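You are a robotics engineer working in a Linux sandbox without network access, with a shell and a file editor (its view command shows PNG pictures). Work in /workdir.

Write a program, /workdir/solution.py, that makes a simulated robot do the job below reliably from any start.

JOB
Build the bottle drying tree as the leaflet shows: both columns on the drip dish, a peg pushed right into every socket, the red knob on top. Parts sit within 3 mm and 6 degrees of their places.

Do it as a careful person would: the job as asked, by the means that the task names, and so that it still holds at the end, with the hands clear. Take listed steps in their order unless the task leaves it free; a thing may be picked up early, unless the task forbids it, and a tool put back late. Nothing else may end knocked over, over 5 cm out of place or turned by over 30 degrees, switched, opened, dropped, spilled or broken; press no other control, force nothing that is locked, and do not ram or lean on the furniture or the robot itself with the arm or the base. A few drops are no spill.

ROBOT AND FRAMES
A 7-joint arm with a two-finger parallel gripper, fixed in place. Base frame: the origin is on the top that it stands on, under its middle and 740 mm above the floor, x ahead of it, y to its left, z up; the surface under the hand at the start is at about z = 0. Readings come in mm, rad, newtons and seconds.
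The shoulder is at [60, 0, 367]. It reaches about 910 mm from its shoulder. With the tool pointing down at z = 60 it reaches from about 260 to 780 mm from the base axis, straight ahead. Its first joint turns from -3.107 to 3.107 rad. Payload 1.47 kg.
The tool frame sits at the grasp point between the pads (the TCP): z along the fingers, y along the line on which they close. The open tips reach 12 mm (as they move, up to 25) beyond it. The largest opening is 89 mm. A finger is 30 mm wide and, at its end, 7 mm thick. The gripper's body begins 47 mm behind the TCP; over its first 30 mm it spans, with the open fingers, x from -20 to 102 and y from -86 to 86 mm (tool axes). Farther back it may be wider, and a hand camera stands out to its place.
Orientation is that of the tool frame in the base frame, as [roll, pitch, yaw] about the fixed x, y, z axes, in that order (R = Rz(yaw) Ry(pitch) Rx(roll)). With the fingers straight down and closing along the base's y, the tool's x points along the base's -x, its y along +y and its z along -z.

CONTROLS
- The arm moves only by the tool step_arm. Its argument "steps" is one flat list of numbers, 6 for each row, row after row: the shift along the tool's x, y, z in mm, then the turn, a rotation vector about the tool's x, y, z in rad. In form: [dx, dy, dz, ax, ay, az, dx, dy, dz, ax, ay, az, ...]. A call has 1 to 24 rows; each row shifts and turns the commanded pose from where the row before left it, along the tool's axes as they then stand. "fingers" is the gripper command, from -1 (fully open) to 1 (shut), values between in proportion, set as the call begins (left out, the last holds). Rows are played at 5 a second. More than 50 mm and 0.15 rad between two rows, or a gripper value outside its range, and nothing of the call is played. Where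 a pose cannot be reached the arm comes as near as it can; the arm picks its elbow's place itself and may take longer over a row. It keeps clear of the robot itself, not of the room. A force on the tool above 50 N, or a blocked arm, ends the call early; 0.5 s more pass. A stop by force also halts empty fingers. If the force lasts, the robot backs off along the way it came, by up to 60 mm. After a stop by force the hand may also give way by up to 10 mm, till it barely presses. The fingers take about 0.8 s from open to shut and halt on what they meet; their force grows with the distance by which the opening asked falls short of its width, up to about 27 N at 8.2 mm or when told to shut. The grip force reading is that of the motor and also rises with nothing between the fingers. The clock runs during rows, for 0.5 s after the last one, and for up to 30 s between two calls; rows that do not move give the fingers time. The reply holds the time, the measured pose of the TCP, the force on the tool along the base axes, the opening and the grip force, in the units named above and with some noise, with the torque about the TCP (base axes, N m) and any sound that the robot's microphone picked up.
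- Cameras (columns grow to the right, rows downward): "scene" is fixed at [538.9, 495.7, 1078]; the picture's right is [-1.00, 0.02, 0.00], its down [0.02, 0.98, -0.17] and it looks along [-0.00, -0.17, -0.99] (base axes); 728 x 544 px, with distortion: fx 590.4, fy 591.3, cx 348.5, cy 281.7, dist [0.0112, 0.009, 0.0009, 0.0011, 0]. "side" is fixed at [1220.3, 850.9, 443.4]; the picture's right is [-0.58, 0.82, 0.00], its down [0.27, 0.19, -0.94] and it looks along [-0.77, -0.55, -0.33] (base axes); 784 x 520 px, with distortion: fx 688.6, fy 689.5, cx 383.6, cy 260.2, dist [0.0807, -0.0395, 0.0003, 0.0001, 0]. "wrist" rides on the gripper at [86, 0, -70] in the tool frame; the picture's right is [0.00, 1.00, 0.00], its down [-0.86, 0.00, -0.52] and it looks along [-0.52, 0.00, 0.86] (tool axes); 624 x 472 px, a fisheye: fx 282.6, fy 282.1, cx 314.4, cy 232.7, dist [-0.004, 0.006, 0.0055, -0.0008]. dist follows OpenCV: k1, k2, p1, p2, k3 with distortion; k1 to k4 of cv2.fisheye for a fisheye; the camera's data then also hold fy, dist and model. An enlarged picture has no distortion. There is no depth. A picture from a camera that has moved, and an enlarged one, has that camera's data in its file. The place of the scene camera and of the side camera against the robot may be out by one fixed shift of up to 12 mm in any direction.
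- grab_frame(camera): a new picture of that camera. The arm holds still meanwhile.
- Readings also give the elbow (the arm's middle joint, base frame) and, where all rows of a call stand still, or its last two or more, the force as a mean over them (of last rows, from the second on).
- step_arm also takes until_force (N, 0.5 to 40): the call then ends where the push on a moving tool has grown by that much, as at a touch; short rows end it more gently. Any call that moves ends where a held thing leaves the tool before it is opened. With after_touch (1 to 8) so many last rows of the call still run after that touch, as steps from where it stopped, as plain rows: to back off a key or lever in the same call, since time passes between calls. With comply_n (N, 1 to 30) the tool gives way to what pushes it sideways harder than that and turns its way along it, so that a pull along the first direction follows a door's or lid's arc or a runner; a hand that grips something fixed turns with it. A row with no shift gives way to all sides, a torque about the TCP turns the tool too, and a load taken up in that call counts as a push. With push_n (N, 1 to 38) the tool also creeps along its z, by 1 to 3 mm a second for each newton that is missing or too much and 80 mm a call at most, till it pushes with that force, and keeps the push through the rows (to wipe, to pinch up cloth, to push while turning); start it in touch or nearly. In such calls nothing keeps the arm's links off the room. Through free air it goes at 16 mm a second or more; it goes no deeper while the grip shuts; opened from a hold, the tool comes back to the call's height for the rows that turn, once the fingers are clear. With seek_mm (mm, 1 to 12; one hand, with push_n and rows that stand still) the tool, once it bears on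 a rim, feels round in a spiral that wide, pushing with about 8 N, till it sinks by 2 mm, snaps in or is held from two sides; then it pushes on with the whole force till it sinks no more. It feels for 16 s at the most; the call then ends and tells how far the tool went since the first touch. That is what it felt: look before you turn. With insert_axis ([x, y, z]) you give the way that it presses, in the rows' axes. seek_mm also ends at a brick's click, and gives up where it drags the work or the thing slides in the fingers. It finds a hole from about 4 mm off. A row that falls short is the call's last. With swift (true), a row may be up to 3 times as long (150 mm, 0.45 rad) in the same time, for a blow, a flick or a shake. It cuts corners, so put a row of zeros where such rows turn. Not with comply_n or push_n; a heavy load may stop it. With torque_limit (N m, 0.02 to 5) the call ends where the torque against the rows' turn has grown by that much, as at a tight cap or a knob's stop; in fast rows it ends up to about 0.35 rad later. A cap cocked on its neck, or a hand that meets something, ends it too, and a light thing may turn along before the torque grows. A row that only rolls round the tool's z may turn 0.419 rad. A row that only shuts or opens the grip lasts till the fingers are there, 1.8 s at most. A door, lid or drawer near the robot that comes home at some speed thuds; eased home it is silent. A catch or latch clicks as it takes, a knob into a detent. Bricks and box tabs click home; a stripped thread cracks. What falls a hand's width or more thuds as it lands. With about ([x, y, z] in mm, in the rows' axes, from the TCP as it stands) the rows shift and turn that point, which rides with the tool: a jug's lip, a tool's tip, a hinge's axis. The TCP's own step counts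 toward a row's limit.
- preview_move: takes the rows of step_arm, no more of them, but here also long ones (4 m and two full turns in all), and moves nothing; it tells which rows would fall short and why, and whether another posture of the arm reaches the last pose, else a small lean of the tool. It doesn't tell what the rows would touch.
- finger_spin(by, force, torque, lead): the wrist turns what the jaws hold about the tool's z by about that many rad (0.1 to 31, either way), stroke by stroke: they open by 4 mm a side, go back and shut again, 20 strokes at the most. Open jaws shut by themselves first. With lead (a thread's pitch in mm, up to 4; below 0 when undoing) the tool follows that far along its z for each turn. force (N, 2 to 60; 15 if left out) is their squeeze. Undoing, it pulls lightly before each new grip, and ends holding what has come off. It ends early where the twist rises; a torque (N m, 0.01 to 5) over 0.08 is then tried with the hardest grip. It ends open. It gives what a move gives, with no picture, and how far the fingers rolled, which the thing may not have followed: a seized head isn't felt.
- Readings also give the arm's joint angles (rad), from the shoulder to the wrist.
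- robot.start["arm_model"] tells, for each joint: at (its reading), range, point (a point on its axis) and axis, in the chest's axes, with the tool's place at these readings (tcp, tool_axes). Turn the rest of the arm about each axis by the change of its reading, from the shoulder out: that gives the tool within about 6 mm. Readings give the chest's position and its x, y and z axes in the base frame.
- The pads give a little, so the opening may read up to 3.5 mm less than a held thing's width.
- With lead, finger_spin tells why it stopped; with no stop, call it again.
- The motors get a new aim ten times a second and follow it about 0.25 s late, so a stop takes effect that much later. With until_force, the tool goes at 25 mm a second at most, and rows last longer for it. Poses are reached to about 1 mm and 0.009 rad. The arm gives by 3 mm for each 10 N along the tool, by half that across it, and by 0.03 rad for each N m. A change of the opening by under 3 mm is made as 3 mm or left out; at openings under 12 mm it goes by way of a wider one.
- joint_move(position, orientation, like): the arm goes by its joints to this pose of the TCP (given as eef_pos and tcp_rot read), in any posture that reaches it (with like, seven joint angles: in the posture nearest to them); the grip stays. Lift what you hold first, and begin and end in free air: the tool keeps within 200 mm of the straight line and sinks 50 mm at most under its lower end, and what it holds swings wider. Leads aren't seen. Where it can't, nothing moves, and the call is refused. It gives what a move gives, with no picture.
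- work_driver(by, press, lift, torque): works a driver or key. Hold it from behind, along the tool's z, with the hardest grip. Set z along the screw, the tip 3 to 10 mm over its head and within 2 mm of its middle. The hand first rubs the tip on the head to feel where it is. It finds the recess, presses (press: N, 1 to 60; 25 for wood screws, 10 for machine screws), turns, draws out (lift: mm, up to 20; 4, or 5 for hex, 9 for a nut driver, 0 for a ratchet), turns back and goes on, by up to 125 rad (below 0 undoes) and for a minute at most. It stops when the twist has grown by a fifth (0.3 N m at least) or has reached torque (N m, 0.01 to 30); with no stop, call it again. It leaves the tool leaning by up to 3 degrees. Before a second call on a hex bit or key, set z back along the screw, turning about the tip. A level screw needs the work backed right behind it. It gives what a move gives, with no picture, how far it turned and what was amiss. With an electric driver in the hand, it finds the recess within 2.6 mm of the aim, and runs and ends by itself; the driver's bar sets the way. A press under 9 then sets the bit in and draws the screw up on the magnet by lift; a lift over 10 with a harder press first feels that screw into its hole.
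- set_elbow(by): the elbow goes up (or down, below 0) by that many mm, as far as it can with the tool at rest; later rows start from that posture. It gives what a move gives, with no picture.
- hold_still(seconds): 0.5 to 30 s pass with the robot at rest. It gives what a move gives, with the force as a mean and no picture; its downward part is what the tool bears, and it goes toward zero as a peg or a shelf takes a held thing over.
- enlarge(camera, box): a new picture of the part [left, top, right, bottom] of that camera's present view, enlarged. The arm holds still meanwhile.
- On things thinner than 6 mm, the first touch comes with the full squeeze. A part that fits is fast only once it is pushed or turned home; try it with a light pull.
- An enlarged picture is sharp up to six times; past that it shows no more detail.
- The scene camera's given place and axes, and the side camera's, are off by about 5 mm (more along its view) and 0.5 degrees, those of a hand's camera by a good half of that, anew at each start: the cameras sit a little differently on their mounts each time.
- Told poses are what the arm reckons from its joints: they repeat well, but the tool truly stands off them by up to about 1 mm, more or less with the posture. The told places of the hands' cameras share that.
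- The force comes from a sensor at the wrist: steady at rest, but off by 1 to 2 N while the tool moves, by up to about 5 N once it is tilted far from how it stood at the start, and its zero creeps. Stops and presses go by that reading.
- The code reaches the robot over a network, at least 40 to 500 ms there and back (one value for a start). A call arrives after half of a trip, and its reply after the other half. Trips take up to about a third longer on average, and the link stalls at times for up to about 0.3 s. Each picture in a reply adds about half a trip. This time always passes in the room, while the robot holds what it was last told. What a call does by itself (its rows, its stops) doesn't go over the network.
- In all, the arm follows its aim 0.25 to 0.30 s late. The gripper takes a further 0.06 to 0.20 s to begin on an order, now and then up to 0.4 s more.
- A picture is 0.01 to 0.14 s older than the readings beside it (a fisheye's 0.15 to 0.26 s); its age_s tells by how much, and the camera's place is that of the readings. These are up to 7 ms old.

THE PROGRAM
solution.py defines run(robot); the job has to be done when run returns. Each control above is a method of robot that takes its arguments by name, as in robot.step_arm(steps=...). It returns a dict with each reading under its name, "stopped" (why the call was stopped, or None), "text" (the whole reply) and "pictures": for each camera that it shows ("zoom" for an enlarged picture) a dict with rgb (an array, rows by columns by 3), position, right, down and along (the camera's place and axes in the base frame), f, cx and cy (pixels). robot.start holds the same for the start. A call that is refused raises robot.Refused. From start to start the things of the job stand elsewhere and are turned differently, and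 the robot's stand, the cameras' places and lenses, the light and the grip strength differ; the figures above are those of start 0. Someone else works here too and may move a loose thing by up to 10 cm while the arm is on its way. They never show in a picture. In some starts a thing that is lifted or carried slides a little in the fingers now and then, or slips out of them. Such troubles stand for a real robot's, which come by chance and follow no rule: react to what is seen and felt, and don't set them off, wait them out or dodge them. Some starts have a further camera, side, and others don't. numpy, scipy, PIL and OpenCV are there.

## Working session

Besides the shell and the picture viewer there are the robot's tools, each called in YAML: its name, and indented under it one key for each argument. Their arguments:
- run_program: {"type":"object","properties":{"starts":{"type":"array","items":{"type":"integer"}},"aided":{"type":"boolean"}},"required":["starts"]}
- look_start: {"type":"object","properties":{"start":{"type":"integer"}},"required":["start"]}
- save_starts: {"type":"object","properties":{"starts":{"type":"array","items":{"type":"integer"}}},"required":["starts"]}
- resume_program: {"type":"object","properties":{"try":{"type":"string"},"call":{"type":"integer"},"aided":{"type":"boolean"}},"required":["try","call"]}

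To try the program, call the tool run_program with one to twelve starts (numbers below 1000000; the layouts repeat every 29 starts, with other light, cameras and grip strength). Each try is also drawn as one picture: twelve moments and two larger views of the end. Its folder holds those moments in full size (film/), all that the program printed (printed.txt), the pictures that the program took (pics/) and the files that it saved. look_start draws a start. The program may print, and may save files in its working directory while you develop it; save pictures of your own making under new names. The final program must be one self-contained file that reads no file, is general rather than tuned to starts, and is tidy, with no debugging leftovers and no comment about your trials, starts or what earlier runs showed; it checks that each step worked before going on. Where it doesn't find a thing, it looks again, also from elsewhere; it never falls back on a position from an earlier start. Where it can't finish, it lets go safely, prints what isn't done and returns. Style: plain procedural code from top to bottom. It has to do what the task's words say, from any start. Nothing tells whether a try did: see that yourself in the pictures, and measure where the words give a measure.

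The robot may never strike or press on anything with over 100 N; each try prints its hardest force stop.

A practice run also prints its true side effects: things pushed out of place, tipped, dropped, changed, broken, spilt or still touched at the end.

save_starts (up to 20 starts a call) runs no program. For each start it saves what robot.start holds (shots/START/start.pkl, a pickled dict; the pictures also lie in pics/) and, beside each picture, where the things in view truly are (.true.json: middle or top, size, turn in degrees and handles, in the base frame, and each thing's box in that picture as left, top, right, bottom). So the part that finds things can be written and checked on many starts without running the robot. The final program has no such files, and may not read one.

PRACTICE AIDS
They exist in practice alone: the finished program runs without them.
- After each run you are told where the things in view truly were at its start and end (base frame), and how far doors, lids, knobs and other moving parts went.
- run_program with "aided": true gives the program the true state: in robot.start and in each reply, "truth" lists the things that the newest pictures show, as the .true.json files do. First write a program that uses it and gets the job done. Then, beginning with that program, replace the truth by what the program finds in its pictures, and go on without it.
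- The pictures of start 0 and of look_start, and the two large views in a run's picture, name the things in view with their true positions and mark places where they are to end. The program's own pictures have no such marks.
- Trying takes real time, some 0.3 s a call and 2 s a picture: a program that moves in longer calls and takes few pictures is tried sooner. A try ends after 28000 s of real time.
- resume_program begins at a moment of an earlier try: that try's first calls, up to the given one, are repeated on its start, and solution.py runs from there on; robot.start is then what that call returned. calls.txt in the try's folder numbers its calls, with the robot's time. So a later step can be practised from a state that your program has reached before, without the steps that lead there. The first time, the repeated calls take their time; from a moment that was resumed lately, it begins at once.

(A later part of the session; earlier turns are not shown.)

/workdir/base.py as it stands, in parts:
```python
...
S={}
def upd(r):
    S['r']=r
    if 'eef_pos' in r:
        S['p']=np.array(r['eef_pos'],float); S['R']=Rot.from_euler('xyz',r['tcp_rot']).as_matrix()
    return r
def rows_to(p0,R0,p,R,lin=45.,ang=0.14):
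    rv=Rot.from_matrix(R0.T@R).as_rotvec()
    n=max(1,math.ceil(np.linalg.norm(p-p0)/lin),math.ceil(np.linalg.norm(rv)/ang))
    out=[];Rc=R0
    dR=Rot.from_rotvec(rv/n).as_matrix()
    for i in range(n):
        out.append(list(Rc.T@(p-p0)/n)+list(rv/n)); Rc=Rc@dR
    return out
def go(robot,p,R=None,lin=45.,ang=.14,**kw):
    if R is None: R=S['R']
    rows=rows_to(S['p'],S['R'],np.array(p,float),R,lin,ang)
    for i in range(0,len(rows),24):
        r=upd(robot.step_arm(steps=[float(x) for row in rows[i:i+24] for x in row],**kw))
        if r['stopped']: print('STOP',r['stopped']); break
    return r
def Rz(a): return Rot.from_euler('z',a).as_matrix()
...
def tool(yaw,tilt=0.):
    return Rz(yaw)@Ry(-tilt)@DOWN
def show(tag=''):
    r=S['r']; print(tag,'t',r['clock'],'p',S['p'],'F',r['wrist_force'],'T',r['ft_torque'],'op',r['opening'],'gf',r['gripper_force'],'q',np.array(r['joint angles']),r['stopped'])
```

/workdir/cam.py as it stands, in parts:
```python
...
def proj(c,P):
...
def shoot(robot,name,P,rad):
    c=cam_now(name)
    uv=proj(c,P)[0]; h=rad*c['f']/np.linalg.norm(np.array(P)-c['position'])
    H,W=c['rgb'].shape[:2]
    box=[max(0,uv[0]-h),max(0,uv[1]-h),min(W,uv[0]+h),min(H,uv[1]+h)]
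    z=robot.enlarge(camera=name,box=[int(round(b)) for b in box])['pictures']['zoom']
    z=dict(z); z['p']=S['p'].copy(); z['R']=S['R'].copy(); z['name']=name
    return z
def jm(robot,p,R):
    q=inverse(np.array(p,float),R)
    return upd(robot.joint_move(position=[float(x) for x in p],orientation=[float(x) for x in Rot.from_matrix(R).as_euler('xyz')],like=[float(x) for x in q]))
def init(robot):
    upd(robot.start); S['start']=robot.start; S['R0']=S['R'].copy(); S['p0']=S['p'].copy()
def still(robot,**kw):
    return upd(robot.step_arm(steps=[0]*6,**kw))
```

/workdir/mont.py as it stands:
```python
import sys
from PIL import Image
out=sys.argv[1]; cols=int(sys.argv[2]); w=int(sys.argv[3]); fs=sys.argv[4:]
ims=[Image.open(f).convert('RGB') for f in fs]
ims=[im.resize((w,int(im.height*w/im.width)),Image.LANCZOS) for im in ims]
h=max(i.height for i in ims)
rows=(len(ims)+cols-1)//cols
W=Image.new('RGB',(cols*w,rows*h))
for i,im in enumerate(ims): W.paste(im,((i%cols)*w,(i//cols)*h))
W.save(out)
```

```bash
cd /workdir; head -34 runs/006_start0/printed.txt | cut -c1-150; cd runs/006_start0/pics; python3 /workdir/mont.py /workdir/pics/a.png 4 480 0*_zoom.png *[1-9]_wrist.png *[1-9]0_wrist.png 2>/dev/null || python3 /workdir/mont.py /workdir/pics/a.png 4 480 0*_zoom.png *[1-9]_wrist.png; ls | grep png | tr '\n' ' '
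```

```text
touch 89 t 9.1 p [561.8 480.8  12.6] F [0.1, -0.5, 0.9] T [0.04, 0.04, 0.02] op 88.8 gf 0.0 q [ 0.74  1.29  0.05  0.91 -0.07  0.94 -2.35] stopped in r
clock: 9.1
eef_pos: [561.8, 480.8, 12.6]
tcp_rot: [3.141, 0.004, -3.14]
wrist_force: [0.1, -0.5, 0.9]
ft_torque: [0.04, 0.04, 0.02]
opening: 88.8
gripper_force: 0.0
joint angles: [0.738, 1.29, 0.052, 0.913, -0.066, 0.941, -2.351]
elbow: [276.9, 201.0, 398.2]
joints allow a turn about the tool's z of: [5.76, -0.873]
chest position: [0.2, -0.1, 366.9]
chest axes: [[1.0, 0.0, 0.0], [0.0, 1.0, 0.0], [0.0, 0.0, 1.0]]
stopped in row 17: the force on the tool changed by as much as was asked; the commanded pose now lies on the row's line, as far along as the tool got
 t 10.2 p [561.8 480.9  12.7] F [0.0, -0.1, 0.7] T [0.0, 0.02, 0.01] op 88.8 gf 0.1 q [ 0.74  1.29  0.05  0.91 -0.07  0.94 -2.35] None
touch 60 t 14.6 p [559.7 479.6  21.4] F [0.1, -0.1, 0.9] T [-0.02, 0.05, 0.02] op 60.0 gf 0.1 q [ 0.73  1.25  0.06  0.95 -0.07  0.94 -2.35] stopped in
 t 15.7 p [559.7 479.7  21.4] F [0.1, 0.0, 0.3] T [-0.01, 0.01, 0.01] op 60.0 gf 0.0 q [ 0.73  1.25  0.06  0.95 -0.07  0.93 -2.35] None
touch 36 t 19.7 p [560.  480.   24.8] F [0.1, 0.2, 0.8] T [0.01, -0.02, 0.01] op 36.0 gf 0.0 q [ 0.73  1.25  0.07  0.94 -0.08  0.95 -2.35] stopped in 
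 t 20.9 p [559.9 479.9  24.8] F [0.1, 0.1, 0.5] T [0.0, 0.0, 0.0] op 36.0 gf 0.1 q [ 0.73  1.25  0.07  0.94 -0.08  0.95 -2.35] None
touch 16 t 24.8 p [559.9 479.6  25.6] F [-0.1, 0.1, 0.6] T [-0.02, -0.03, 0.01] op 16.1 gf 0.1 q [ 0.73  1.24  0.07  0.96 -0.08  0.94 -2.34] stopped i
 t 26.0 p [559.9 479.7  25.6] F [0.0, 0.0, 0.6] T [-0.01, -0.01, 0.0] op 16.1 gf 0.0 q [ 0.73  1.24  0.07  0.96 -0.08  0.94 -2.34] None
touch 0 t 30.7 p [559.2 480.   24.5] F [0.3, 0.0, 1.1] T [-0.02, 0.01, 0.01] op 0.0 gf 22.2 q [ 0.73  1.25  0.07  0.95 -0.09  0.94 -2.34] stopped in r
 t 31.9 p [559.3 479.9  24.5] F [0.1, 0.3, 0.7] T [-0.02, 0.04, 0.0] op 0.0 gf 22.4 q [ 0.73  1.25  0.07  0.95 -0.09  0.94 -2.34] None
 t 34.2 p [560.2 479.5 120.2] F [0.1, 0.2, 0.2] T [-0.03, 0.01, 0.0] op 88.3 gf 0.1 q [ 0.66  1.06  0.19  1.03 -0.19  1.06 -2.81] None
 t 36.8 p [560.2 479.5 120.1] F [0.3, 0.1, 0.2] T [-0.02, 0.04, 0.0] op 11.5 gf 0.1 q [ 0.66  1.06  0.19  1.03 -0.19  1.06 -2.81] None
 t 41.4 p [560.1 479.4 119.9] F [0.0, 0.2, 0.4] T [-0.03, 0.0, 0.0] op 88.3 gf 0.0 q [ 0.24  1.56  1.55  0.95 -1.55  1.56 -3.06] None
 t 44.0 p [560.  479.5 119.9] F [0.0, 0.2, 0.4] T [-0.03, 0.0, 0.0] op 11.5 gf 0.0 q [ 0.24  1.56  1.55  0.95 -1.55  1.56 -3.06] None
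over col t 51.5 p [240.5 403.4 116.3] F [0.0, 0.3, 0.4] T [-0.04, 0.0, 0.0] op 44.9 gf 0.0 q [ 1.08  0.31  0.06  2.35 -0.04  0.48 -1.85] None
grip t 53.0 p [240.5 403.4 116.3] F [-0.2, 0.4, 0.2] T [-0.05, -0.04, 0.0] op 16.1 gf 16.6 q [ 1.08  0.31  0.06  2.35 -0.04  0.48 -1.85] None
grip t 53.9 p [240.5 403.4 116.3] F [0.2, 0.4, 0.2] T [-0.04, 0.02, 0.0] op 16.1 gf 16.1 q [ 1.08  0.31  0.06  2.35 -0.04  0.48 -1.85] None
lift t 55.4 p [240.1 403.2 259.3] F [-0.3, 0.4, -0.3] T [-0.05, -0.06, -0.01] op 16.1 gf 16.4 q [ 1.04 -0.01  0.1   2.25  0.01  0.89 -1.87] None
[0.1, 0.05, -0.64]
above t 63.0 p [533.3 261.1 200.3] F [0.3, 0.4, -0.6] T [-0.06, 0.04, -0.01] op 16.1 gf 15.9 q [-0.36  0.63  0.99  1.89 -0.64  0.98 -3.02] None
down t 64.4 p [533.5 261.1 196.8] F [0.1, 0.1, -0.7] T [0.0, 0.02, 0.0] op 16.1 gf 16.6 q [-0.35  0.64  0.99  1.89 -0.64  0.97 -3.02] None
000_scene.png 000_side.png 000_wrist.png 024_zoom.png 028_zoom.png 032_zoom.png 035_zoom.png 036_wrist.png 048_wrist.png 053_zoom.png 069_zoom.png 
```

View /workdir/pics/a.png

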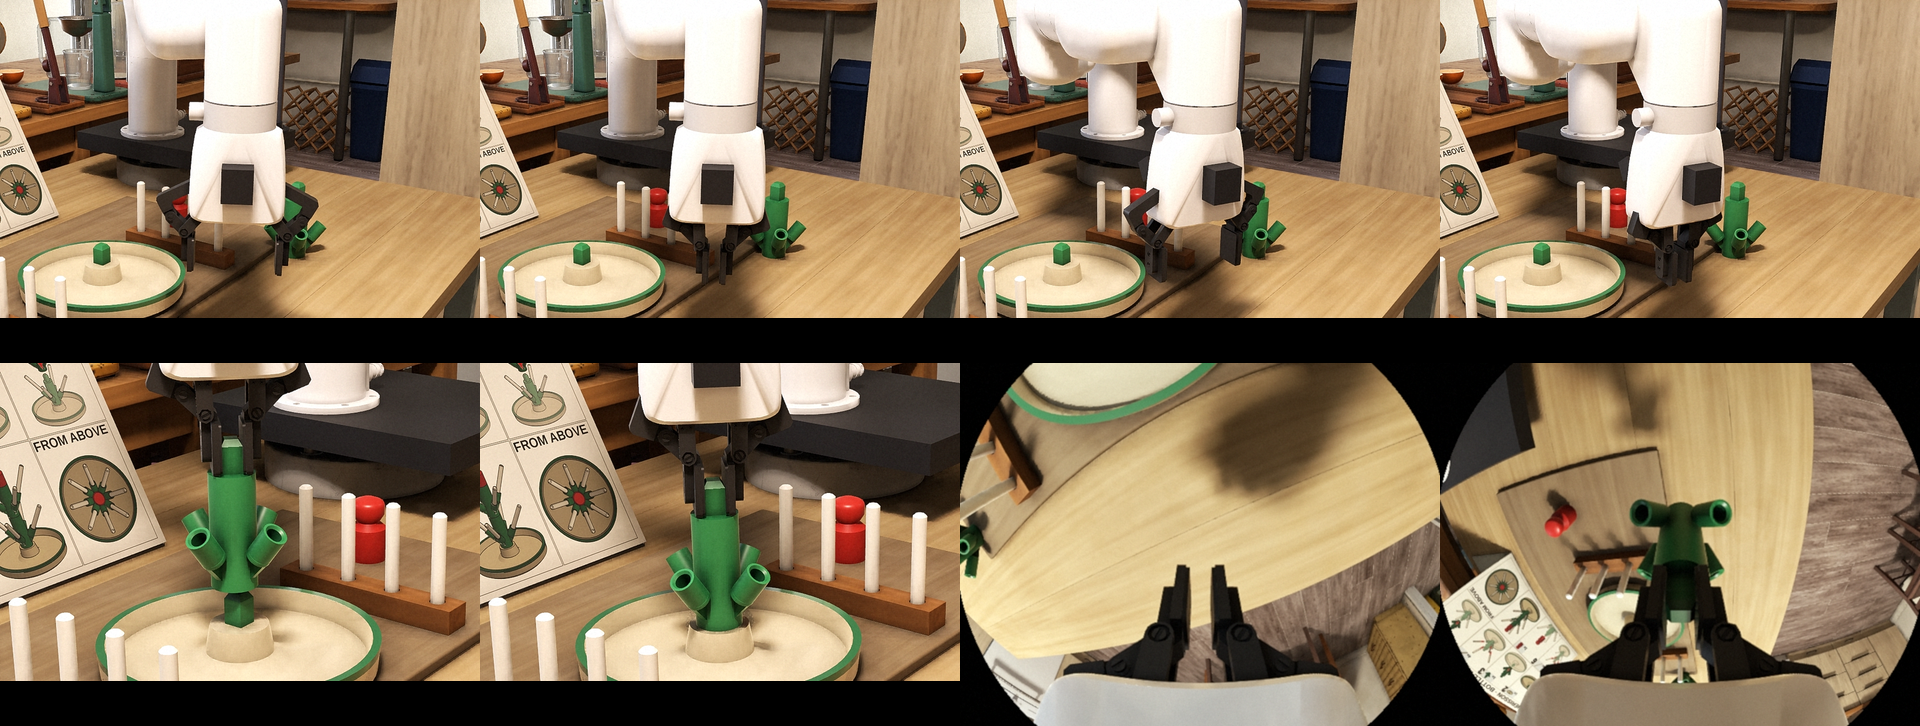

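```bash
cd /workdir; cat >> cam.py <<'E'
def fine(robot,p,R=None,n=2):
    if R is None: R=S['R']
    for i in range(n):
        rows=rows_to(S['p'],S['R'],np.array(p,float),R)
        upd(robot.step_arm(steps=[float(x) for row in rows for x in row]+[0]*6))
def grip(robot,op):
    return still(robot,fingers=float(np.clip(1-2*op/89,-1,1)))
def tf():
    return S['R'].T@np.array(S['r']['wrist_force'])
E
cat base.py kin.py cam.py > solution.py; cat >> solution.py <<'E'
def run(robot):
    upd(robot.start); S['start']=pickle.load(open('/workdir/shots/0/start.pkl','rb')) if False else robot.start
    D=np.array([531.6,263.5,52]); y=np.radians(.64)
    r=upd(robot.step_arm(steps=[0,0,1,0,0,0]*12,until_force=30)); show('press'); print(r['text'][-300:])
    grip(robot,40); go(robot,S['p']+[0,0,100])
    P=D+Rz(y)@[-165,34,0]; P[2]=107
    jm(robot,P+[0,0,120],tool(0)); grip(robot,30)
    go(robot,P+[0,0,30],tool(0)); fine(robot,P,tool(0)); show('at peg')
    grip(robot,0); show('grip')
    go(robot,P+[0,0,30],lin=10); show('lift'); go(robot,P+[0,0,130]); show('lift')
    Q=Rz(y+np.pi); a=Q@[np.sin(np.radians(38.2)),0,np.cos(np.radians(38.2))]; M=D+Q@[40.2,0,48.8]
    R=tool(y,np.radians(38.2))
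    go(robot,M+a*(95+30),R); fine(robot,M+a*(95+5),R); show('pre')
    robot.enlarge(camera='wrist',box=[234,180,394,340])
    robot.enlarge(camera='side',box=[280,190,430,320])
    for i in range(26):
        r=upd(robot.step_arm(steps=[0,0,2,0,0,0]+[0]*6)); print('depth %.1f'%(95-(S['p']-M)@a),tf(),r['ft_torque'],r['opening'],r['stopped'],[k for k in r if 'sound' in k or 'heard' in k])
        if r['stopped'] or tf()[2]<-35: break
    print(r['text'])
    robot.enlarge(camera='side',box=[280,190,430,320])
    robot.enlarge(camera='wrist',box=[234,180,394,340])
    grip(robot,30); go(robot,S['p']+a*50)
    robot.enlarge(camera='side',box=[280,190,430,320])
E
```

```text
(no output)
```

resume_program:
  try: "runs/006_start0"
  call: 55
  aided: true

```text
start 0: the program ran to its end; ended at 132 s after 47 calls; force stops 0; side effects: none; picture: runs/007_start0/film.png
truly, at the start (base frame, mm): drip dish middle [532.0, 263.0, 45.0], turned -179.0 degrees; green column middle [861.0, 337.0, 70.0], turned 78.0 degrees; white peg middle [696.0, 345.0, 62.0], turned -179.0 degrees; white peg middle [696.0, 299.0, 62.0], turned -179.0 degrees; white peg middle [697.0, 253.0, 62.0], turned -179.0 degrees; white peg middle [697.0, 207.0, 62.0], turned -179.0 degrees; green column middle [242.0, 403.0, 58.0], turned 38.0 degrees; white peg middle [366.0, 342.0, 62.0], turned -179.0 degrees; white peg middle [366.0, 296.0, 62.0], turned -179.0 degrees; white peg middle [367.0, 250.0, 62.0], turned -179.0 degrees; white peg middle [367.0, 204.0, 62.0], turned -179.0 degrees; red top knob middle [263.0, 200.0, 43.0], turned -68.0 degrees; leaflet middle [538.0, -105.0, 133.0], turned 179.0 degrees; tree board middle [532.0, 208.0, 17.0], turned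 -179.0 degrees
truly, at the end (base frame, mm): drip dish middle [533.0, 264.0, 45.0], turned -180.0 degrees; green column middle [862.0, 337.0, 70.0], turned 78.0 degrees; white peg middle [696.0, 345.0, 62.0], turned -180.0 degrees; white peg middle [697.0, 299.0, 62.0], turned -180.0 degrees; white peg middle [697.0, 253.0, 62.0], turned -180.0 degrees; white peg middle [698.0, 207.0, 62.0], turned -180.0 degrees; green column middle [533.0, 264.0, 110.0], turned 89.0 degrees; white peg middle [366.0, 342.0, 62.0], turned -180.0 degrees; white peg middle [476.0, 264.0, 121.0], turned -178.0 degrees; white peg middle [367.0, 250.0, 62.0], turned -180.0 degrees; white peg middle [368.0, 204.0, 62.0], turned -180.0 degrees; red top knob middle [264.0, 200.0, 43.0], turned -69.0 degrees; tree board middle [533.0, 208.0, 17.0], turned -180.0 degrees; leaflet middle [538.0, -105.0, 133.0], turned 179.0 degrees
.2, 0.3] T [-0.03, 0.0, 0.0] op 12.0 gf 26.4 q [ 0.72  0.21  0.04  2.41 -0.01  0.52 -2.37] None
lift t 95.5 p [366.  296.3 236.3] F [0.1, 0.3, -0.1] T [-0.03, 0.01, 0.0] op 12.0 gf 26.8 q [ 0.7  -0.02  0.07  2.34  0.01  0.82 -2.38] None
pre t 99.4 p [429.1 262.4 179.2] F [0.2, -0.2, -0.4] T [0.03, -0.03, 0.04] op 12.0 gf 27.1 q [ 0.54  0.09  0.13  2.52 -1.62  0.4  -0.97] None
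depth -3.6 [ 0.03 -0.    0.36] [0.02, -0.02, 0.02] 12.0 None []
depth -1.9 [ 0.12 -0.1   0.16] [0.03, -0.03, 0.03] 12.0 None []
depth 0.3 [ 0.05 -0.    0.22] [0.02, -0.02, 0.03] 12.0 None []
depth 2.9 [-0.08 -0.    0.06] [0.02, -0.01, 0.03] 12.0 None []
depth 4.2 [0.28 0.2  0.03] [0.0, -0.01, 0.01] 12.0 None []
depth 6.7 [-0.14 -0.   -0.02] [0.01, 0.0, 0.02] 12.0 None []
depth 8.6 [-0.1  0.1  0.2] [0.01, -0.01, 0.02] 12.0 None []
depth 10.8 [ 0.12 -0.    0.16] [0.02, 0.01, 0.03] 12.0 None []
depth 12.4 [-0.17 -0.    0.26] [0.01, 0.02, 0.03] 12.0 None []
depth 14.4 [-0.3  -0.2   0.11] [0.03, 0.03, 0.03] 12.0 None []
depth 16.9 [-0.14 -0.1  -0.02] [0.02, 0.01, 0.03] 12.0 None []
depth 18.1 [-0.25 -0.1   0.33] [0.03, 0.03, 0.03] 12.0 None []
depth 20.5 [ 0.08  0.1  -0.06] [0.01, 0.02, 0.02] 12.0 None []
depth 22.7 [0.25 0.2  0.32] [0.01, 0.0, 0.01] 12.0 None []
depth 23.7 [ 0.29  0.1  -0.61] [0.04, 0.02, 0.04] 12.0 None []
depth 23.8 [-0.3  -1.07 -5.88] [-0.05, -0.01, -0.03] 12.0 None []
depth 23.9 [ -0.24  -1.58 -13.06] [-0.1, 0.06, -0.1] 12.0 None []
depth 24.0 [ -0.09  -2.47 -16.89] [-0.13, 0.02, -0.1] 12.0 None []
depth 24.1 [ -0.44  -2.91 -22.13] [-0.15, 0.02, -0.12] 12.0 None []
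depth 24.2 [ -0.06  -3.88 -28.  ] [-0.18, 0.06, -0.15] 12.0 None []
depth 26.3 [ -0.34  -4.18 -27.96] [-0.17, -0.01, -0.14] 12.0 None []
depth 28.2 [ -0.47  -4.49 -28.61] [-0.19, 0.03, -0.15] 12.0 None []
depth 29.7 [ -0.49  -4.42 -28.25] [-0.19, -0.06, -0.15] 12.0 None []
depth 32.2 [  0.03  -4.22 -28.62] [-0.23, -0.01, -0.17] 12.0 None []
depth 33.4 [ -0.7   -4.66 -28.98] [-0.19, -0.01, -0.14] 12.0 None []
depth 36.4 [ -0.86  -4.16 -28.85] [-0.23, -0.03, -0.18] 12.0 None []
clock: 128.3
eef_pos: [455.4, 265.4, 147.0]
tcp_rot: [-3.136, 0.674, -3.13]
wrist_force: [-17.3, -4.2, 23.1]
ft_torque: [-0.23, -0.03, -0.18]
opening: 12.0
gripper_force: 26.6
joint angles: [0.527, 0.248, 0.113, 2.41, -1.78, 0.412, -0.843]
elbow: [163.1, 67.0, 638.0]
joints allow a turn about the tool's z of: [3.84, -2.269]
chest position: [0.1, -0.2, 366.9]
chest axes: [[1.0, 0.0, 0.0004], [0.0, 1.0, 0.0002], [-0.0004, -0.0002, 1.0]]
```

```bash
cd /workdir; head -14 runs/007_start0/printed.txt | cut -c1-220; cat runs/007_start0/calls.txt | tail -48 | head -50 | tr '\n' ';'; cd runs/007_start0/pics; ls | grep png | tr '\n' ' '; python3 /workdir/mont.py /workdir/pics/a.png 5 380 $(ls *_zoom.png | tail -5)
```

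```text
press t 79.7 p [533.3 264.4 168. ] F [-11.4, -4.5, 32.1] T [-0.17, 0.48, -0.08] op 16.1 gf 15.9 q [-0.31  0.69  0.94  1.89 -0.69  0.93 -2.98] None
opening: 16.1
gripper_force: 15.9
joint angles: [-0.312, 0.691, 0.937, 1.89, -0.691, 0.927, -2.983]
elbow: [274.0, -24.1, 573.0]
joints allow a turn about the tool's z of: [6.283, -0.175]
chest position: [0.0, -0.2, 366.9]
chest axes: [[1.0, 0.0, 0.0006], [0.0, 1.0, 0.0003], [-0.0006, -0.0003, 1.0]]
at peg t 90.6 p [366.1 295.4 107.4] F [0.0, 0.5, 0.2] T [-0.06, 0.0, 0.0] op 29.5 gf 0.0 q [ 0.73  0.29  0.03  2.41 -0.02  0.44 -2.36] None
grip t 91.9 p [366.2 295.8 107.6] F [-0.1, 0.7, 0.6] T [-0.05, -0.01, 0.0] op 12.0 gf 27.1 q [ 0.73  0.29  0.04  2.41 -0.02  0.43 -2.36] None
lift t 93.4 p [366.  295.4 136.1] F [0.1, 0.2, 0.3] T [-0.03, 0.0, 0.0] op 12.0 gf 26.4 q [ 0.72  0.21  0.04  2.41 -0.01  0.52 -2.37] None
lift t 95.5 p [366.  296.3 236.3] F [0.1, 0.3, -0.1] T [-0.03, 0.01, 0.0] op 12.0 gf 26.8 q [ 0.7  -0.02  0.07  2.34  0.01  0.82 -2.38] None
pre t 99.4 p [429.1 262.4 179.2] F [0.2, -0.2, -0.4] T [0.03, -0.03, 0.04] op 12.0 gf 27.1 q [ 0.54  0.09  0.13  2.52 -1.62  0.4  -0.97] None
depth -3.6 [ 0.03 -0.    0.36] [0.02, -0.02, 0.02] 12.0 None []
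55 76.6 s step_arm;56 79.7 s step_arm;57 82.2 s step_arm;58 83.7 s step_arm;59 85.9 s joint_move;60 87.2 s step_arm;61 88.5 s step_arm;62 89.5 s step_arm;63 90.6 s step_arm;64 91.9 s step_arm;65 93.4 s step_arm;66 95.5 s step_arm;67 97.2 s step_arm;68 98.3 s step_arm;69 99.4 s step_arm;70 99.5 s enlarge;71 99.8 s enlarge;72 100.9 s step_arm;73 102.0 s step_arm;74 103.1 s step_arm;75 104.2 s step_arm;76 105.3 s step_arm;77 106.4 s step_arm;78 107.5 s step_arm;79 108.6 s step_arm;80 109.7 s step_arm;81 110.8 s step_arm;82 111.9 s step_arm;83 113.0 s step_arm;84 114.0 s step_arm;85 115.2 s step_arm;86 116.2 s step_arm;87 117.3 s step_arm;88 118.4 s step_arm;89 119.5 s step_arm;90 120.6 s step_arm;91 121.7 s step_arm;92 122.8 s step_arm;93 123.9 s step_arm;94 125.0 s step_arm;95 126.1 s step_arm;96 127.2 s step_arm;97 128.3 s step_arm;98 128.4 s enlarge;99 128.7 s enlarge;100 130.9 s step_arm;101 132.0 s step_arm;102 132.2 s enlarge;087_zoom.png 088_zoom.png 120_zoom.png 121_zoom.png 124_zoom.png 
```

View /workdir/pics/a.png

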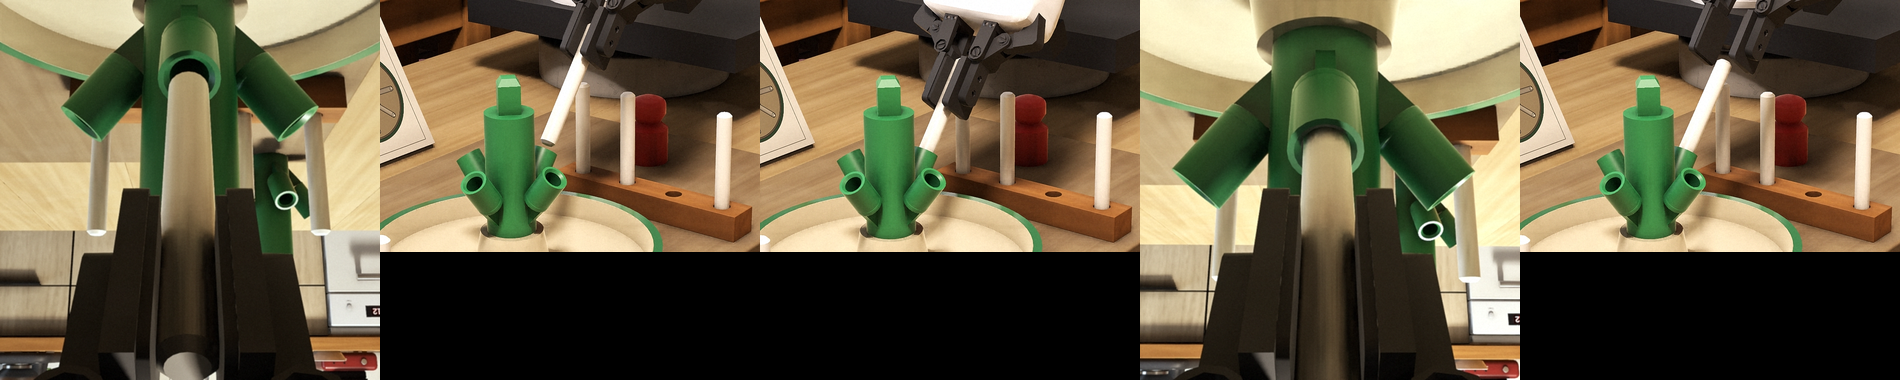

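look_start:
  start: 22

```text
clock: 0.0
eef_pos: [300.3, 391.9, 274.8]
tcp_rot: [-3.141, 0.0, 3.142]
wrist_force: [0.0, 0.0, 0.0]
ft_torque: [0.0, 0.0, 0.0]
opening: 88.8
gripper_force: 0.1
joint angles: [0.915, 0.028, 0.106, 2.166, -0.003, 0.949, -2.119]
elbow: [91.8, 50.8, 658.9]
chest position: [-0.0, 0.0, 367.0]
chest axes: [[1.0, 0.0004, 0.0], [-0.0004, 1.0, 0.0], [0.0, 0.0, 1.0]]
pictures: runs/008_start22/pics/000_scene.png, runs/008_start22/pics/000_wrist.png, runs/008_start22/pics/000_side.png
```

```bash
cd /workdir; cat base.py kin.py cam.py > solution.py; cat >> solution.py <<'E'
def run(robot):
    upd(robot.start); show()
    for i in range(12):
        r=upd(robot.step_arm(steps=[0,0,-2,0,0,0]+[0]*6)); print(S['p'],tf(),r['stopped'])
    grip(robot,30)
    go(robot,S['p']-S['R'][:,2]*50); go(robot,S['p']+[0,0,60])
    y=np.radians(45.6)
    jm(robot,[531.6,263.5,230],tool(y)); fine(robot,[531.6,263.5,168.5]); grip(robot,0)
    for i in range(8):
        r=upd(robot.step_arm(steps=[0,0,-2,0,0,0]+[0]*6)); print(S['p'],tf(),r['stopped'])
    go(robot,S['p']+[0,0,-16],lin=4); grip(robot,40); go(robot,S['p']+[0,0,100])
    # the knob, from below and the hand from the side
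    jm(robot,[263,200,200],tool(0.8)); grip(robot,70); go(robot,[263,200,50]); fine(robot,[263,200,48]); grip(robot,0); show()
    go(robot,[263,200,300])
    side=np.arctan2(850.9-480,1220-560)
    jm(robot,[560,480,300],tool(side,2.0)); show()
    robot.enlarge(camera='side',box=[420,70,570,200])
    jm(robot,[560,480,200],tool(side-np.pi/2,0)); show()
    z=robot.enlarge(camera='side',box=[330,0,700,300])['pictures']['zoom']; z['p']=S['p'];z['R']=S['R']
    pickle.dump(z,open('hand.pkl','wb'))
E
```

```text
(no output)
```

resume_program:
  try: "runs/007_start0"
  call: 90
  aided: true

```text
start 0: the program crashed; ended at 171 s after 38 calls; force stops 0; side effects: bt knob is still touched; picture: runs/009_start0/film.png
truly, at the start (base frame, mm): drip dish middle [532.0, 263.0, 45.0], turned -179.0 degrees; green column middle [861.0, 337.0, 70.0], turned 78.0 degrees; white peg middle [696.0, 345.0, 62.0], turned -179.0 degrees; white peg middle [696.0, 299.0, 62.0], turned -179.0 degrees; white peg middle [697.0, 253.0, 62.0], turned -179.0 degrees; white peg middle [697.0, 207.0, 62.0], turned -179.0 degrees; green column middle [242.0, 403.0, 58.0], turned 38.0 degrees; white peg middle [366.0, 342.0, 62.0], turned -179.0 degrees; white peg middle [366.0, 296.0, 62.0], turned -179.0 degrees; white peg middle [367.0, 250.0, 62.0], turned -179.0 degrees; white peg middle [367.0, 204.0, 62.0], turned -179.0 degrees; red top knob middle [263.0, 200.0, 43.0], turned -68.0 degrees; leaflet middle [538.0, -105.0, 133.0], turned 179.0 degrees; tree board middle [532.0, 208.0, 17.0], turned -179.0 degrees
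truly, at the end (base frame, mm): drip dish middle [532.0, 263.0, 45.0], turned -180.0 degrees; green column middle [861.0, 337.0, 70.0], turned 78.0 degrees; white peg middle [696.0, 345.0, 62.0], turned -180.0 degrees; white peg middle [697.0, 299.0, 62.0], turned -180.0 degrees; white peg middle [697.0, 253.0, 62.0], turned -180.0 degrees; white peg middle [697.0, 207.0, 62.0], turned -180.0 degrees; green column middle [532.0, 263.0, 110.0], turned 91.0 degrees; white peg middle [366.0, 342.0, 62.0], turned -180.0 degrees; white peg middle [469.0, 263.0, 125.0], turned 166.0 degrees; white peg middle [367.0, 250.0, 62.0], turned -180.0 degrees; white peg middle [367.0, 204.0, 62.0], turned -180.0 degrees; red top knob middle [265.0, 201.0, 68.0], turned -69.0 degrees; tree board middle [532.0, 208.0, 17.0], turned -180.0 degrees; leaflet middle [538.0, -105.0, 133.0], turned 179.0 degrees
 t 120.6 p [447.1 264.5 156.4] F [-13.4, -3.0, 17.6] T [-0.15, 0.02, -0.12] op 12.0 gf 27.3 q [ 0.53  0.2   0.12  2.44 -1.74  0.41 -0.87] None
[447.2 264.3 156.5] [ -0.35  -1.62 -16.56] None
[447.3 264.2 156.5] [ -0.53  -0.83 -12.6 ] None
[447.4 264.2 156.6] [ 0.13 -0.45 -7.11] None
[447.2 262.9 156.3] [-0.17  0.6  -0.37] None
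[446.6 262.6 157.3] [-0.17 -0.    0.26] None
[445.2 262.8 159.4] [-0.11 -0.    0.34] None
[443.9 262.7 160.5] [-0.17 -0.2   0.26] None
[442.9 262.6 162.4] [ 0.27 -0.1   0.17] None
[441.6 262.5 163.5] [-0.25 -0.1   0.33] None
[440.6 262.8 165.5] [0.18 0.3  0.24] None
[439.4 262.7 166.7] [ 0.03 -0.    0.36] None
[438.  262.3 168.7] [-0.1 -0.   0.2] None
[532.  263.4 170.3] [-0.71  0.42  0.9 ] None
[532.  263.5 172. ] [-0.78  0.35  0.9 ] None
[532.1 263.7 174.5] [-0.57  0.28  0.9 ] None
[532.2 263.6 176.3] [-0.5   0.49  1.  ] None
[532.1 263.6 177.9] [-0.43  0.28  0.6 ] None
[532.  263.6 180.3] [-0.57  0.14  0.9 ] None
[531.9 263.6 181.8] [-0.64  0.07  1.1 ] None
[531.8 263.7 184.5] [-0.14  0.    1.  ] None
 t 169.9 p [263.2 200.2  48.3] F [-0.3, 0.1, 0.6] T [0.01, -0.01, 0.01] op 36.0 gf 26.4 q [-1.62 -0.35  2.66  2.76  1.17  0.17  2.24] None
STOP stopped in row 2: the arm was blocked (arm near the robot's body); the commanded pose is now the measured one
Traceback (most recent call last):
  File "solution.py", line 137, in run
    jm(robot,[560,480,300],tool(side,2.0)); show()
    ~~^^^^^^^^^^^^^^^^^^^^^^^^^^^^^^^^^^^^
  File "solution.py", line 108, in jm
    return upd(robot.joint_move(position=[float(x) for x in p],orientation=[float(x) for x in Rot.from_matrix(R).as_euler('xyz')],like=[float(x) for x in q]))
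               ~~~~~~~~~~~~~~~~^^^^^^^^^^^^^^^^^^^^^^^^^^^^^^^^^^^^^^^^^^^^^^^^^^^^^^^^^^^^^^^^^^^^^^^^^^^^^^^^^^^^^^^^^^^^^^^^^^^^^^^^^^^^^^^^^^^^^^^^^^^^^^
Refused: it found no way there; nothing moved
```

View /workdir/runs/008_start22/pics/000_scene.png

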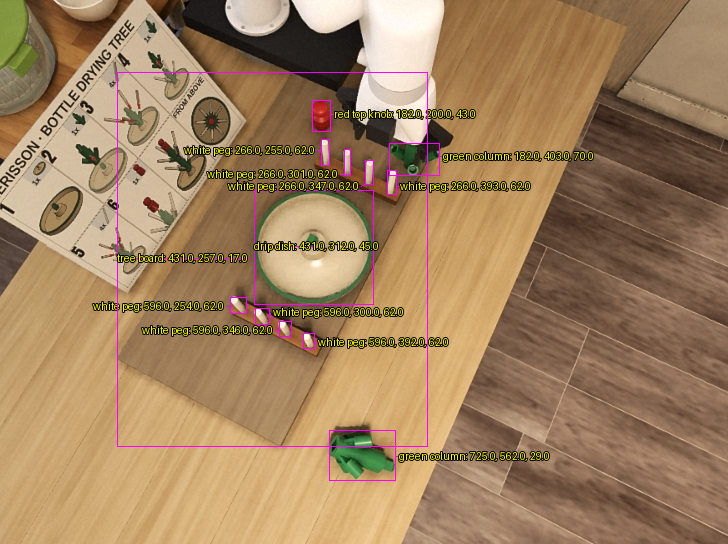

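```bash
cd /workdir
cat base.py kin.py cam.py > solution.py; cat >> solution.py <<'E'
def run(robot):
    init(robot); out=[]
    side=np.arctan2(850.9-480,1220-560)
    jm(robot,[560,480,130],tool(side-np.pi/2,0)); fine(robot,[560,480,130]); show()
    out.append(shoot(robot,'side',[560,480,260],190))
    grip(robot,12)
    out.append(shoot(robot,'side',[560,480,170],90))
    grip(robot,36)
    jm(robot,[560,480,130],tool(side+np.pi,0)); fine(robot,[560,480,130]); show()
    out.append(shoot(robot,'side',[560,480,170],90))
    grip(robot,70)
    go(robot,[560,480,220])
    R=tool(0.8+np.pi)
    go(robot,[263,200,220],R); show()
    for z in(180,140,100,70,50): go(robot,[263,200,z],R); show()
    fine(robot,[263,200,48]); grip(robot,0); show()
    for z in(70,100,140,180,220,300): go(robot,[263,200,z],R); show()
    jm(robot,[560,480,400],tool(side,1.7)); show()
    out.append(shoot(robot,'side',S['p'],70))
    pickle.dump(out,open('hand.pkl','wb'))
E
```

```text
(no output)
```

run_program:
  starts: [0]
  aided: true

```text
start 0: the program ran to its end; ended at 38 s after 30 calls; force stops 0; side effects: bt knob is still touched; picture: runs/010_start0/film.png
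truly, at the start (base frame, mm): drip dish middle [532.0, 263.0, 45.0], turned -179.0 degrees; green column middle [861.0, 337.0, 70.0], turned 78.0 degrees; white peg middle [696.0, 345.0, 62.0], turned -179.0 degrees; white peg middle [696.0, 299.0, 62.0], turned -179.0 degrees; white peg middle [697.0, 253.0, 62.0], turned -179.0 degrees; white peg middle [697.0, 207.0, 62.0], turned -179.0 degrees; green column middle [242.0, 403.0, 58.0], turned 38.0 degrees; white peg middle [366.0, 342.0, 62.0], turned -179.0 degrees; white peg middle [366.0, 296.0, 62.0], turned -179.0 degrees; white peg middle [367.0, 250.0, 62.0], turned -179.0 degrees; white peg middle [367.0, 204.0, 62.0], turned -179.0 degrees; red top knob middle [263.0, 200.0, 43.0], turned -68.0 degrees; leaflet middle [538.0, -105.0, 133.0], turned 179.0 degrees; tree board middle [532.0, 208.0, 17.0], turned -179.0 degrees
truly, at the end (base frame, mm): drip dish middle [532.0, 263.0, 45.0], turned -179.0 degrees; green column middle [861.0, 337.0, 70.0], turned 78.0 degrees; white peg middle [696.0, 345.0, 62.0], turned -179.0 degrees; white peg middle [696.0, 299.0, 62.0], turned -179.0 degrees; white peg middle [697.0, 253.0, 62.0], turned -179.0 degrees; white peg middle [697.0, 207.0, 62.0], turned -179.0 degrees; green column middle [242.0, 403.0, 58.0], turned 38.0 degrees; white peg middle [366.0, 342.0, 62.0], turned -179.0 degrees; white peg middle [366.0, 296.0, 62.0], turned -179.0 degrees; white peg middle [367.0, 250.0, 62.0], turned -179.0 degrees; white peg middle [367.0, 204.0, 62.0], turned -179.0 degrees; red top knob middle [564.0, 482.0, 401.0], turned 122.0 degrees
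 t 4.9 p [559.7 480.1 130.6] F [-0.1, 0.0, 0.4] T [0.0, -0.02, 0.0] op 88.8 gf 0.0 q [ 0.76  1.03  0.02  1.03 -0.02  1.07 -1.31] None
 t 13.3 p [559.8 480.3 130. ] F [0.0, 0.2, 0.1] T [-0.02, -0.01, 0.0] op 35.5 gf 0.0 q [0.76 1.04 0.   1.02 0.   1.08 0.25] None
 t 19.1 p [264.  199.2 219.7] F [0.3, 0.1, 0.4] T [-0.01, 0.04, 0.0] op 70.3 gf 0.0 q [ 0.73 -0.48  0.05  2.83  0.03  0.79 -0.04] None
 t 20.0 p [263.3 200.3 179.9] F [-0.5, 0.0, -0.1] T [-0.01, -0.07, 0.01] op 70.3 gf 0.0 q [ 0.73 -0.35  0.06  2.88  0.03  0.62 -0.04] None
 t 21.0 p [263.1 199.5 139.7] F [0.1, -0.5, -0.1] T [0.07, 0.01, 0.0] op 70.3 gf 0.0 q [ 0.73 -0.2   0.06  2.9   0.04  0.43 -0.05] None
 t 21.9 p [262.9 200.5  99.9] F [0.2, 0.0, 0.2] T [0.01, 0.03, 0.01] op 70.3 gf 0.0 q [ 0.72 -0.01  0.07  2.9   0.02  0.24 -0.04] None
 t 22.8 p [263.6 200.1  70.5] F [0.2, 0.1, 0.2] T [-0.01, 0.01, 0.01] op 70.3 gf 0.1 q [ 0.73  0.15  0.04  2.88 -0.07  0.12  0.03] None
 t 23.6 p [262.7 200.   49.5] F [0.0, 0.0, 0.0] T [-0.01, 0.0, 0.01] op 70.3 gf 0.0 q [ 0.76  0.26  0.    2.87 -0.09  0.01  0.05] None
 t 27.4 p [263.6 199.9  47.6] F [0.3, 0.0, 0.5] T [-0.04, 0.05, 0.01] op 36.0 gf 26.7 q [ 0.76  0.27 -0.    2.87 -0.09  0.01  0.05] None
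 t 28.3 p [263.1 199.3  70.7] F [0.2, 0.4, 0.2] T [-0.06, 0.03, 0.01] op 36.0 gf 26.6 q [ 0.68  0.14  0.07  2.88 -0.05  0.11  0.01] None
 t 29.2 p [262.8 200.8 100. ] F [0.4, -0.2, 0.0] T [0.04, 0.05, 0.0] op 36.0 gf 27.0 q [ 0.67 -0.01  0.11  2.9  -0.01  0.24 -0.02] None
 t 30.2 p [262.3 200.1 139.8] F [0.2, 0.2, -0.6] T [-0.03, 0.04, 0.0] op 36.0 gf 26.8 q [ 0.68 -0.2   0.11  2.9   0.04  0.44 -0.05] None
 t 31.0 p [263.3 199.7 180. ] F [0.3, 0.1, -0.1] T [-0.02, 0.04, 0.01] op 36.0 gf 26.9 q [ 0.74 -0.36  0.03  2.88  0.03  0.62 -0.04] None
 t 31.9 p [263.4 199.8 219.8] F [0.0, 0.0, -0.4] T [0.01, -0.01, 0.0] op 36.0 gf 26.9 q [ 0.74 -0.49  0.04  2.83  0.02  0.79 -0.04] None
 t 33.0 p [263.2 200.8 300.7] F [0.3, 0.1, 0.0] T [-0.01, 0.04, 0.0] op 36.0 gf 26.5 q [ 0.74 -0.63  0.04  2.67  0.02  1.1  -0.04] None
 t 37.4 p [560.  480.6 399.9] F [-0.1, 0.2, -0.9] T [0.05, -0.13, 0.03] op 36.0 gf 27.4 q [ 0.88  0.34 -0.02  2.02 -2.71  0.96 -0.29] None
```

```bash
cd /workdir; cat > t2.py <<'E'
exec(open('base.py').read()); exec(open('cam.py').read())
V=pickle.load(open('runs/010_start0/hand.pkl','rb'))
ims=[]
for i,v in enumerate(V):
    im=v['rgb'].copy()
    if i<3:
        ax=np.eye(3)[0 if i<2 else 1]; st=50 if i==0 else 20
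        for a in np.arange(-200,201,st):
            for z in np.arange(-300,41,st):
                u=proj(v,v['p']+v['R']@(ax*a+[0,0,z]))[0]
                cv2.drawMarker(im,tuple(np.int32(u)),(255,0,255) if a or z else (0,255,255),0,7)
    ims.append(im[:,110:680])
cv2.imwrite('pics/a.png',np.hstack(ims)[...,::-1])
d=pickle.load(open('shots/0/start.pkl','rb'))['pictures']['scene']
for z in(70,100):
  for u in[(563,35),(578,222),(727,215),(605,100)]:
    r=d['along']+d['right']*(u[0]-d['cx'])/d['f']+d['down']*(u[1]-d['cy'])/d['f']; print(u,d['position']+r*(z-d['position'][2])/r[2])
E
python3 t2.py
```

```text
(563, 35) [ 122.49 -136.27   70.  ]
(578, 222) [127.32 224.49  70.  ]
(727, 215) [-137.1   218.27   70.  ]
(605, 100) [56.93 -4.47 70.  ]
(563, 35) [ 134.88 -117.46  100.  ]
(578, 222) [139.57 232.56 100.  ]
(727, 215) [-116.98  226.53  100.  ]
(605, 100) [ 71.27  10.42 100.  ]
```

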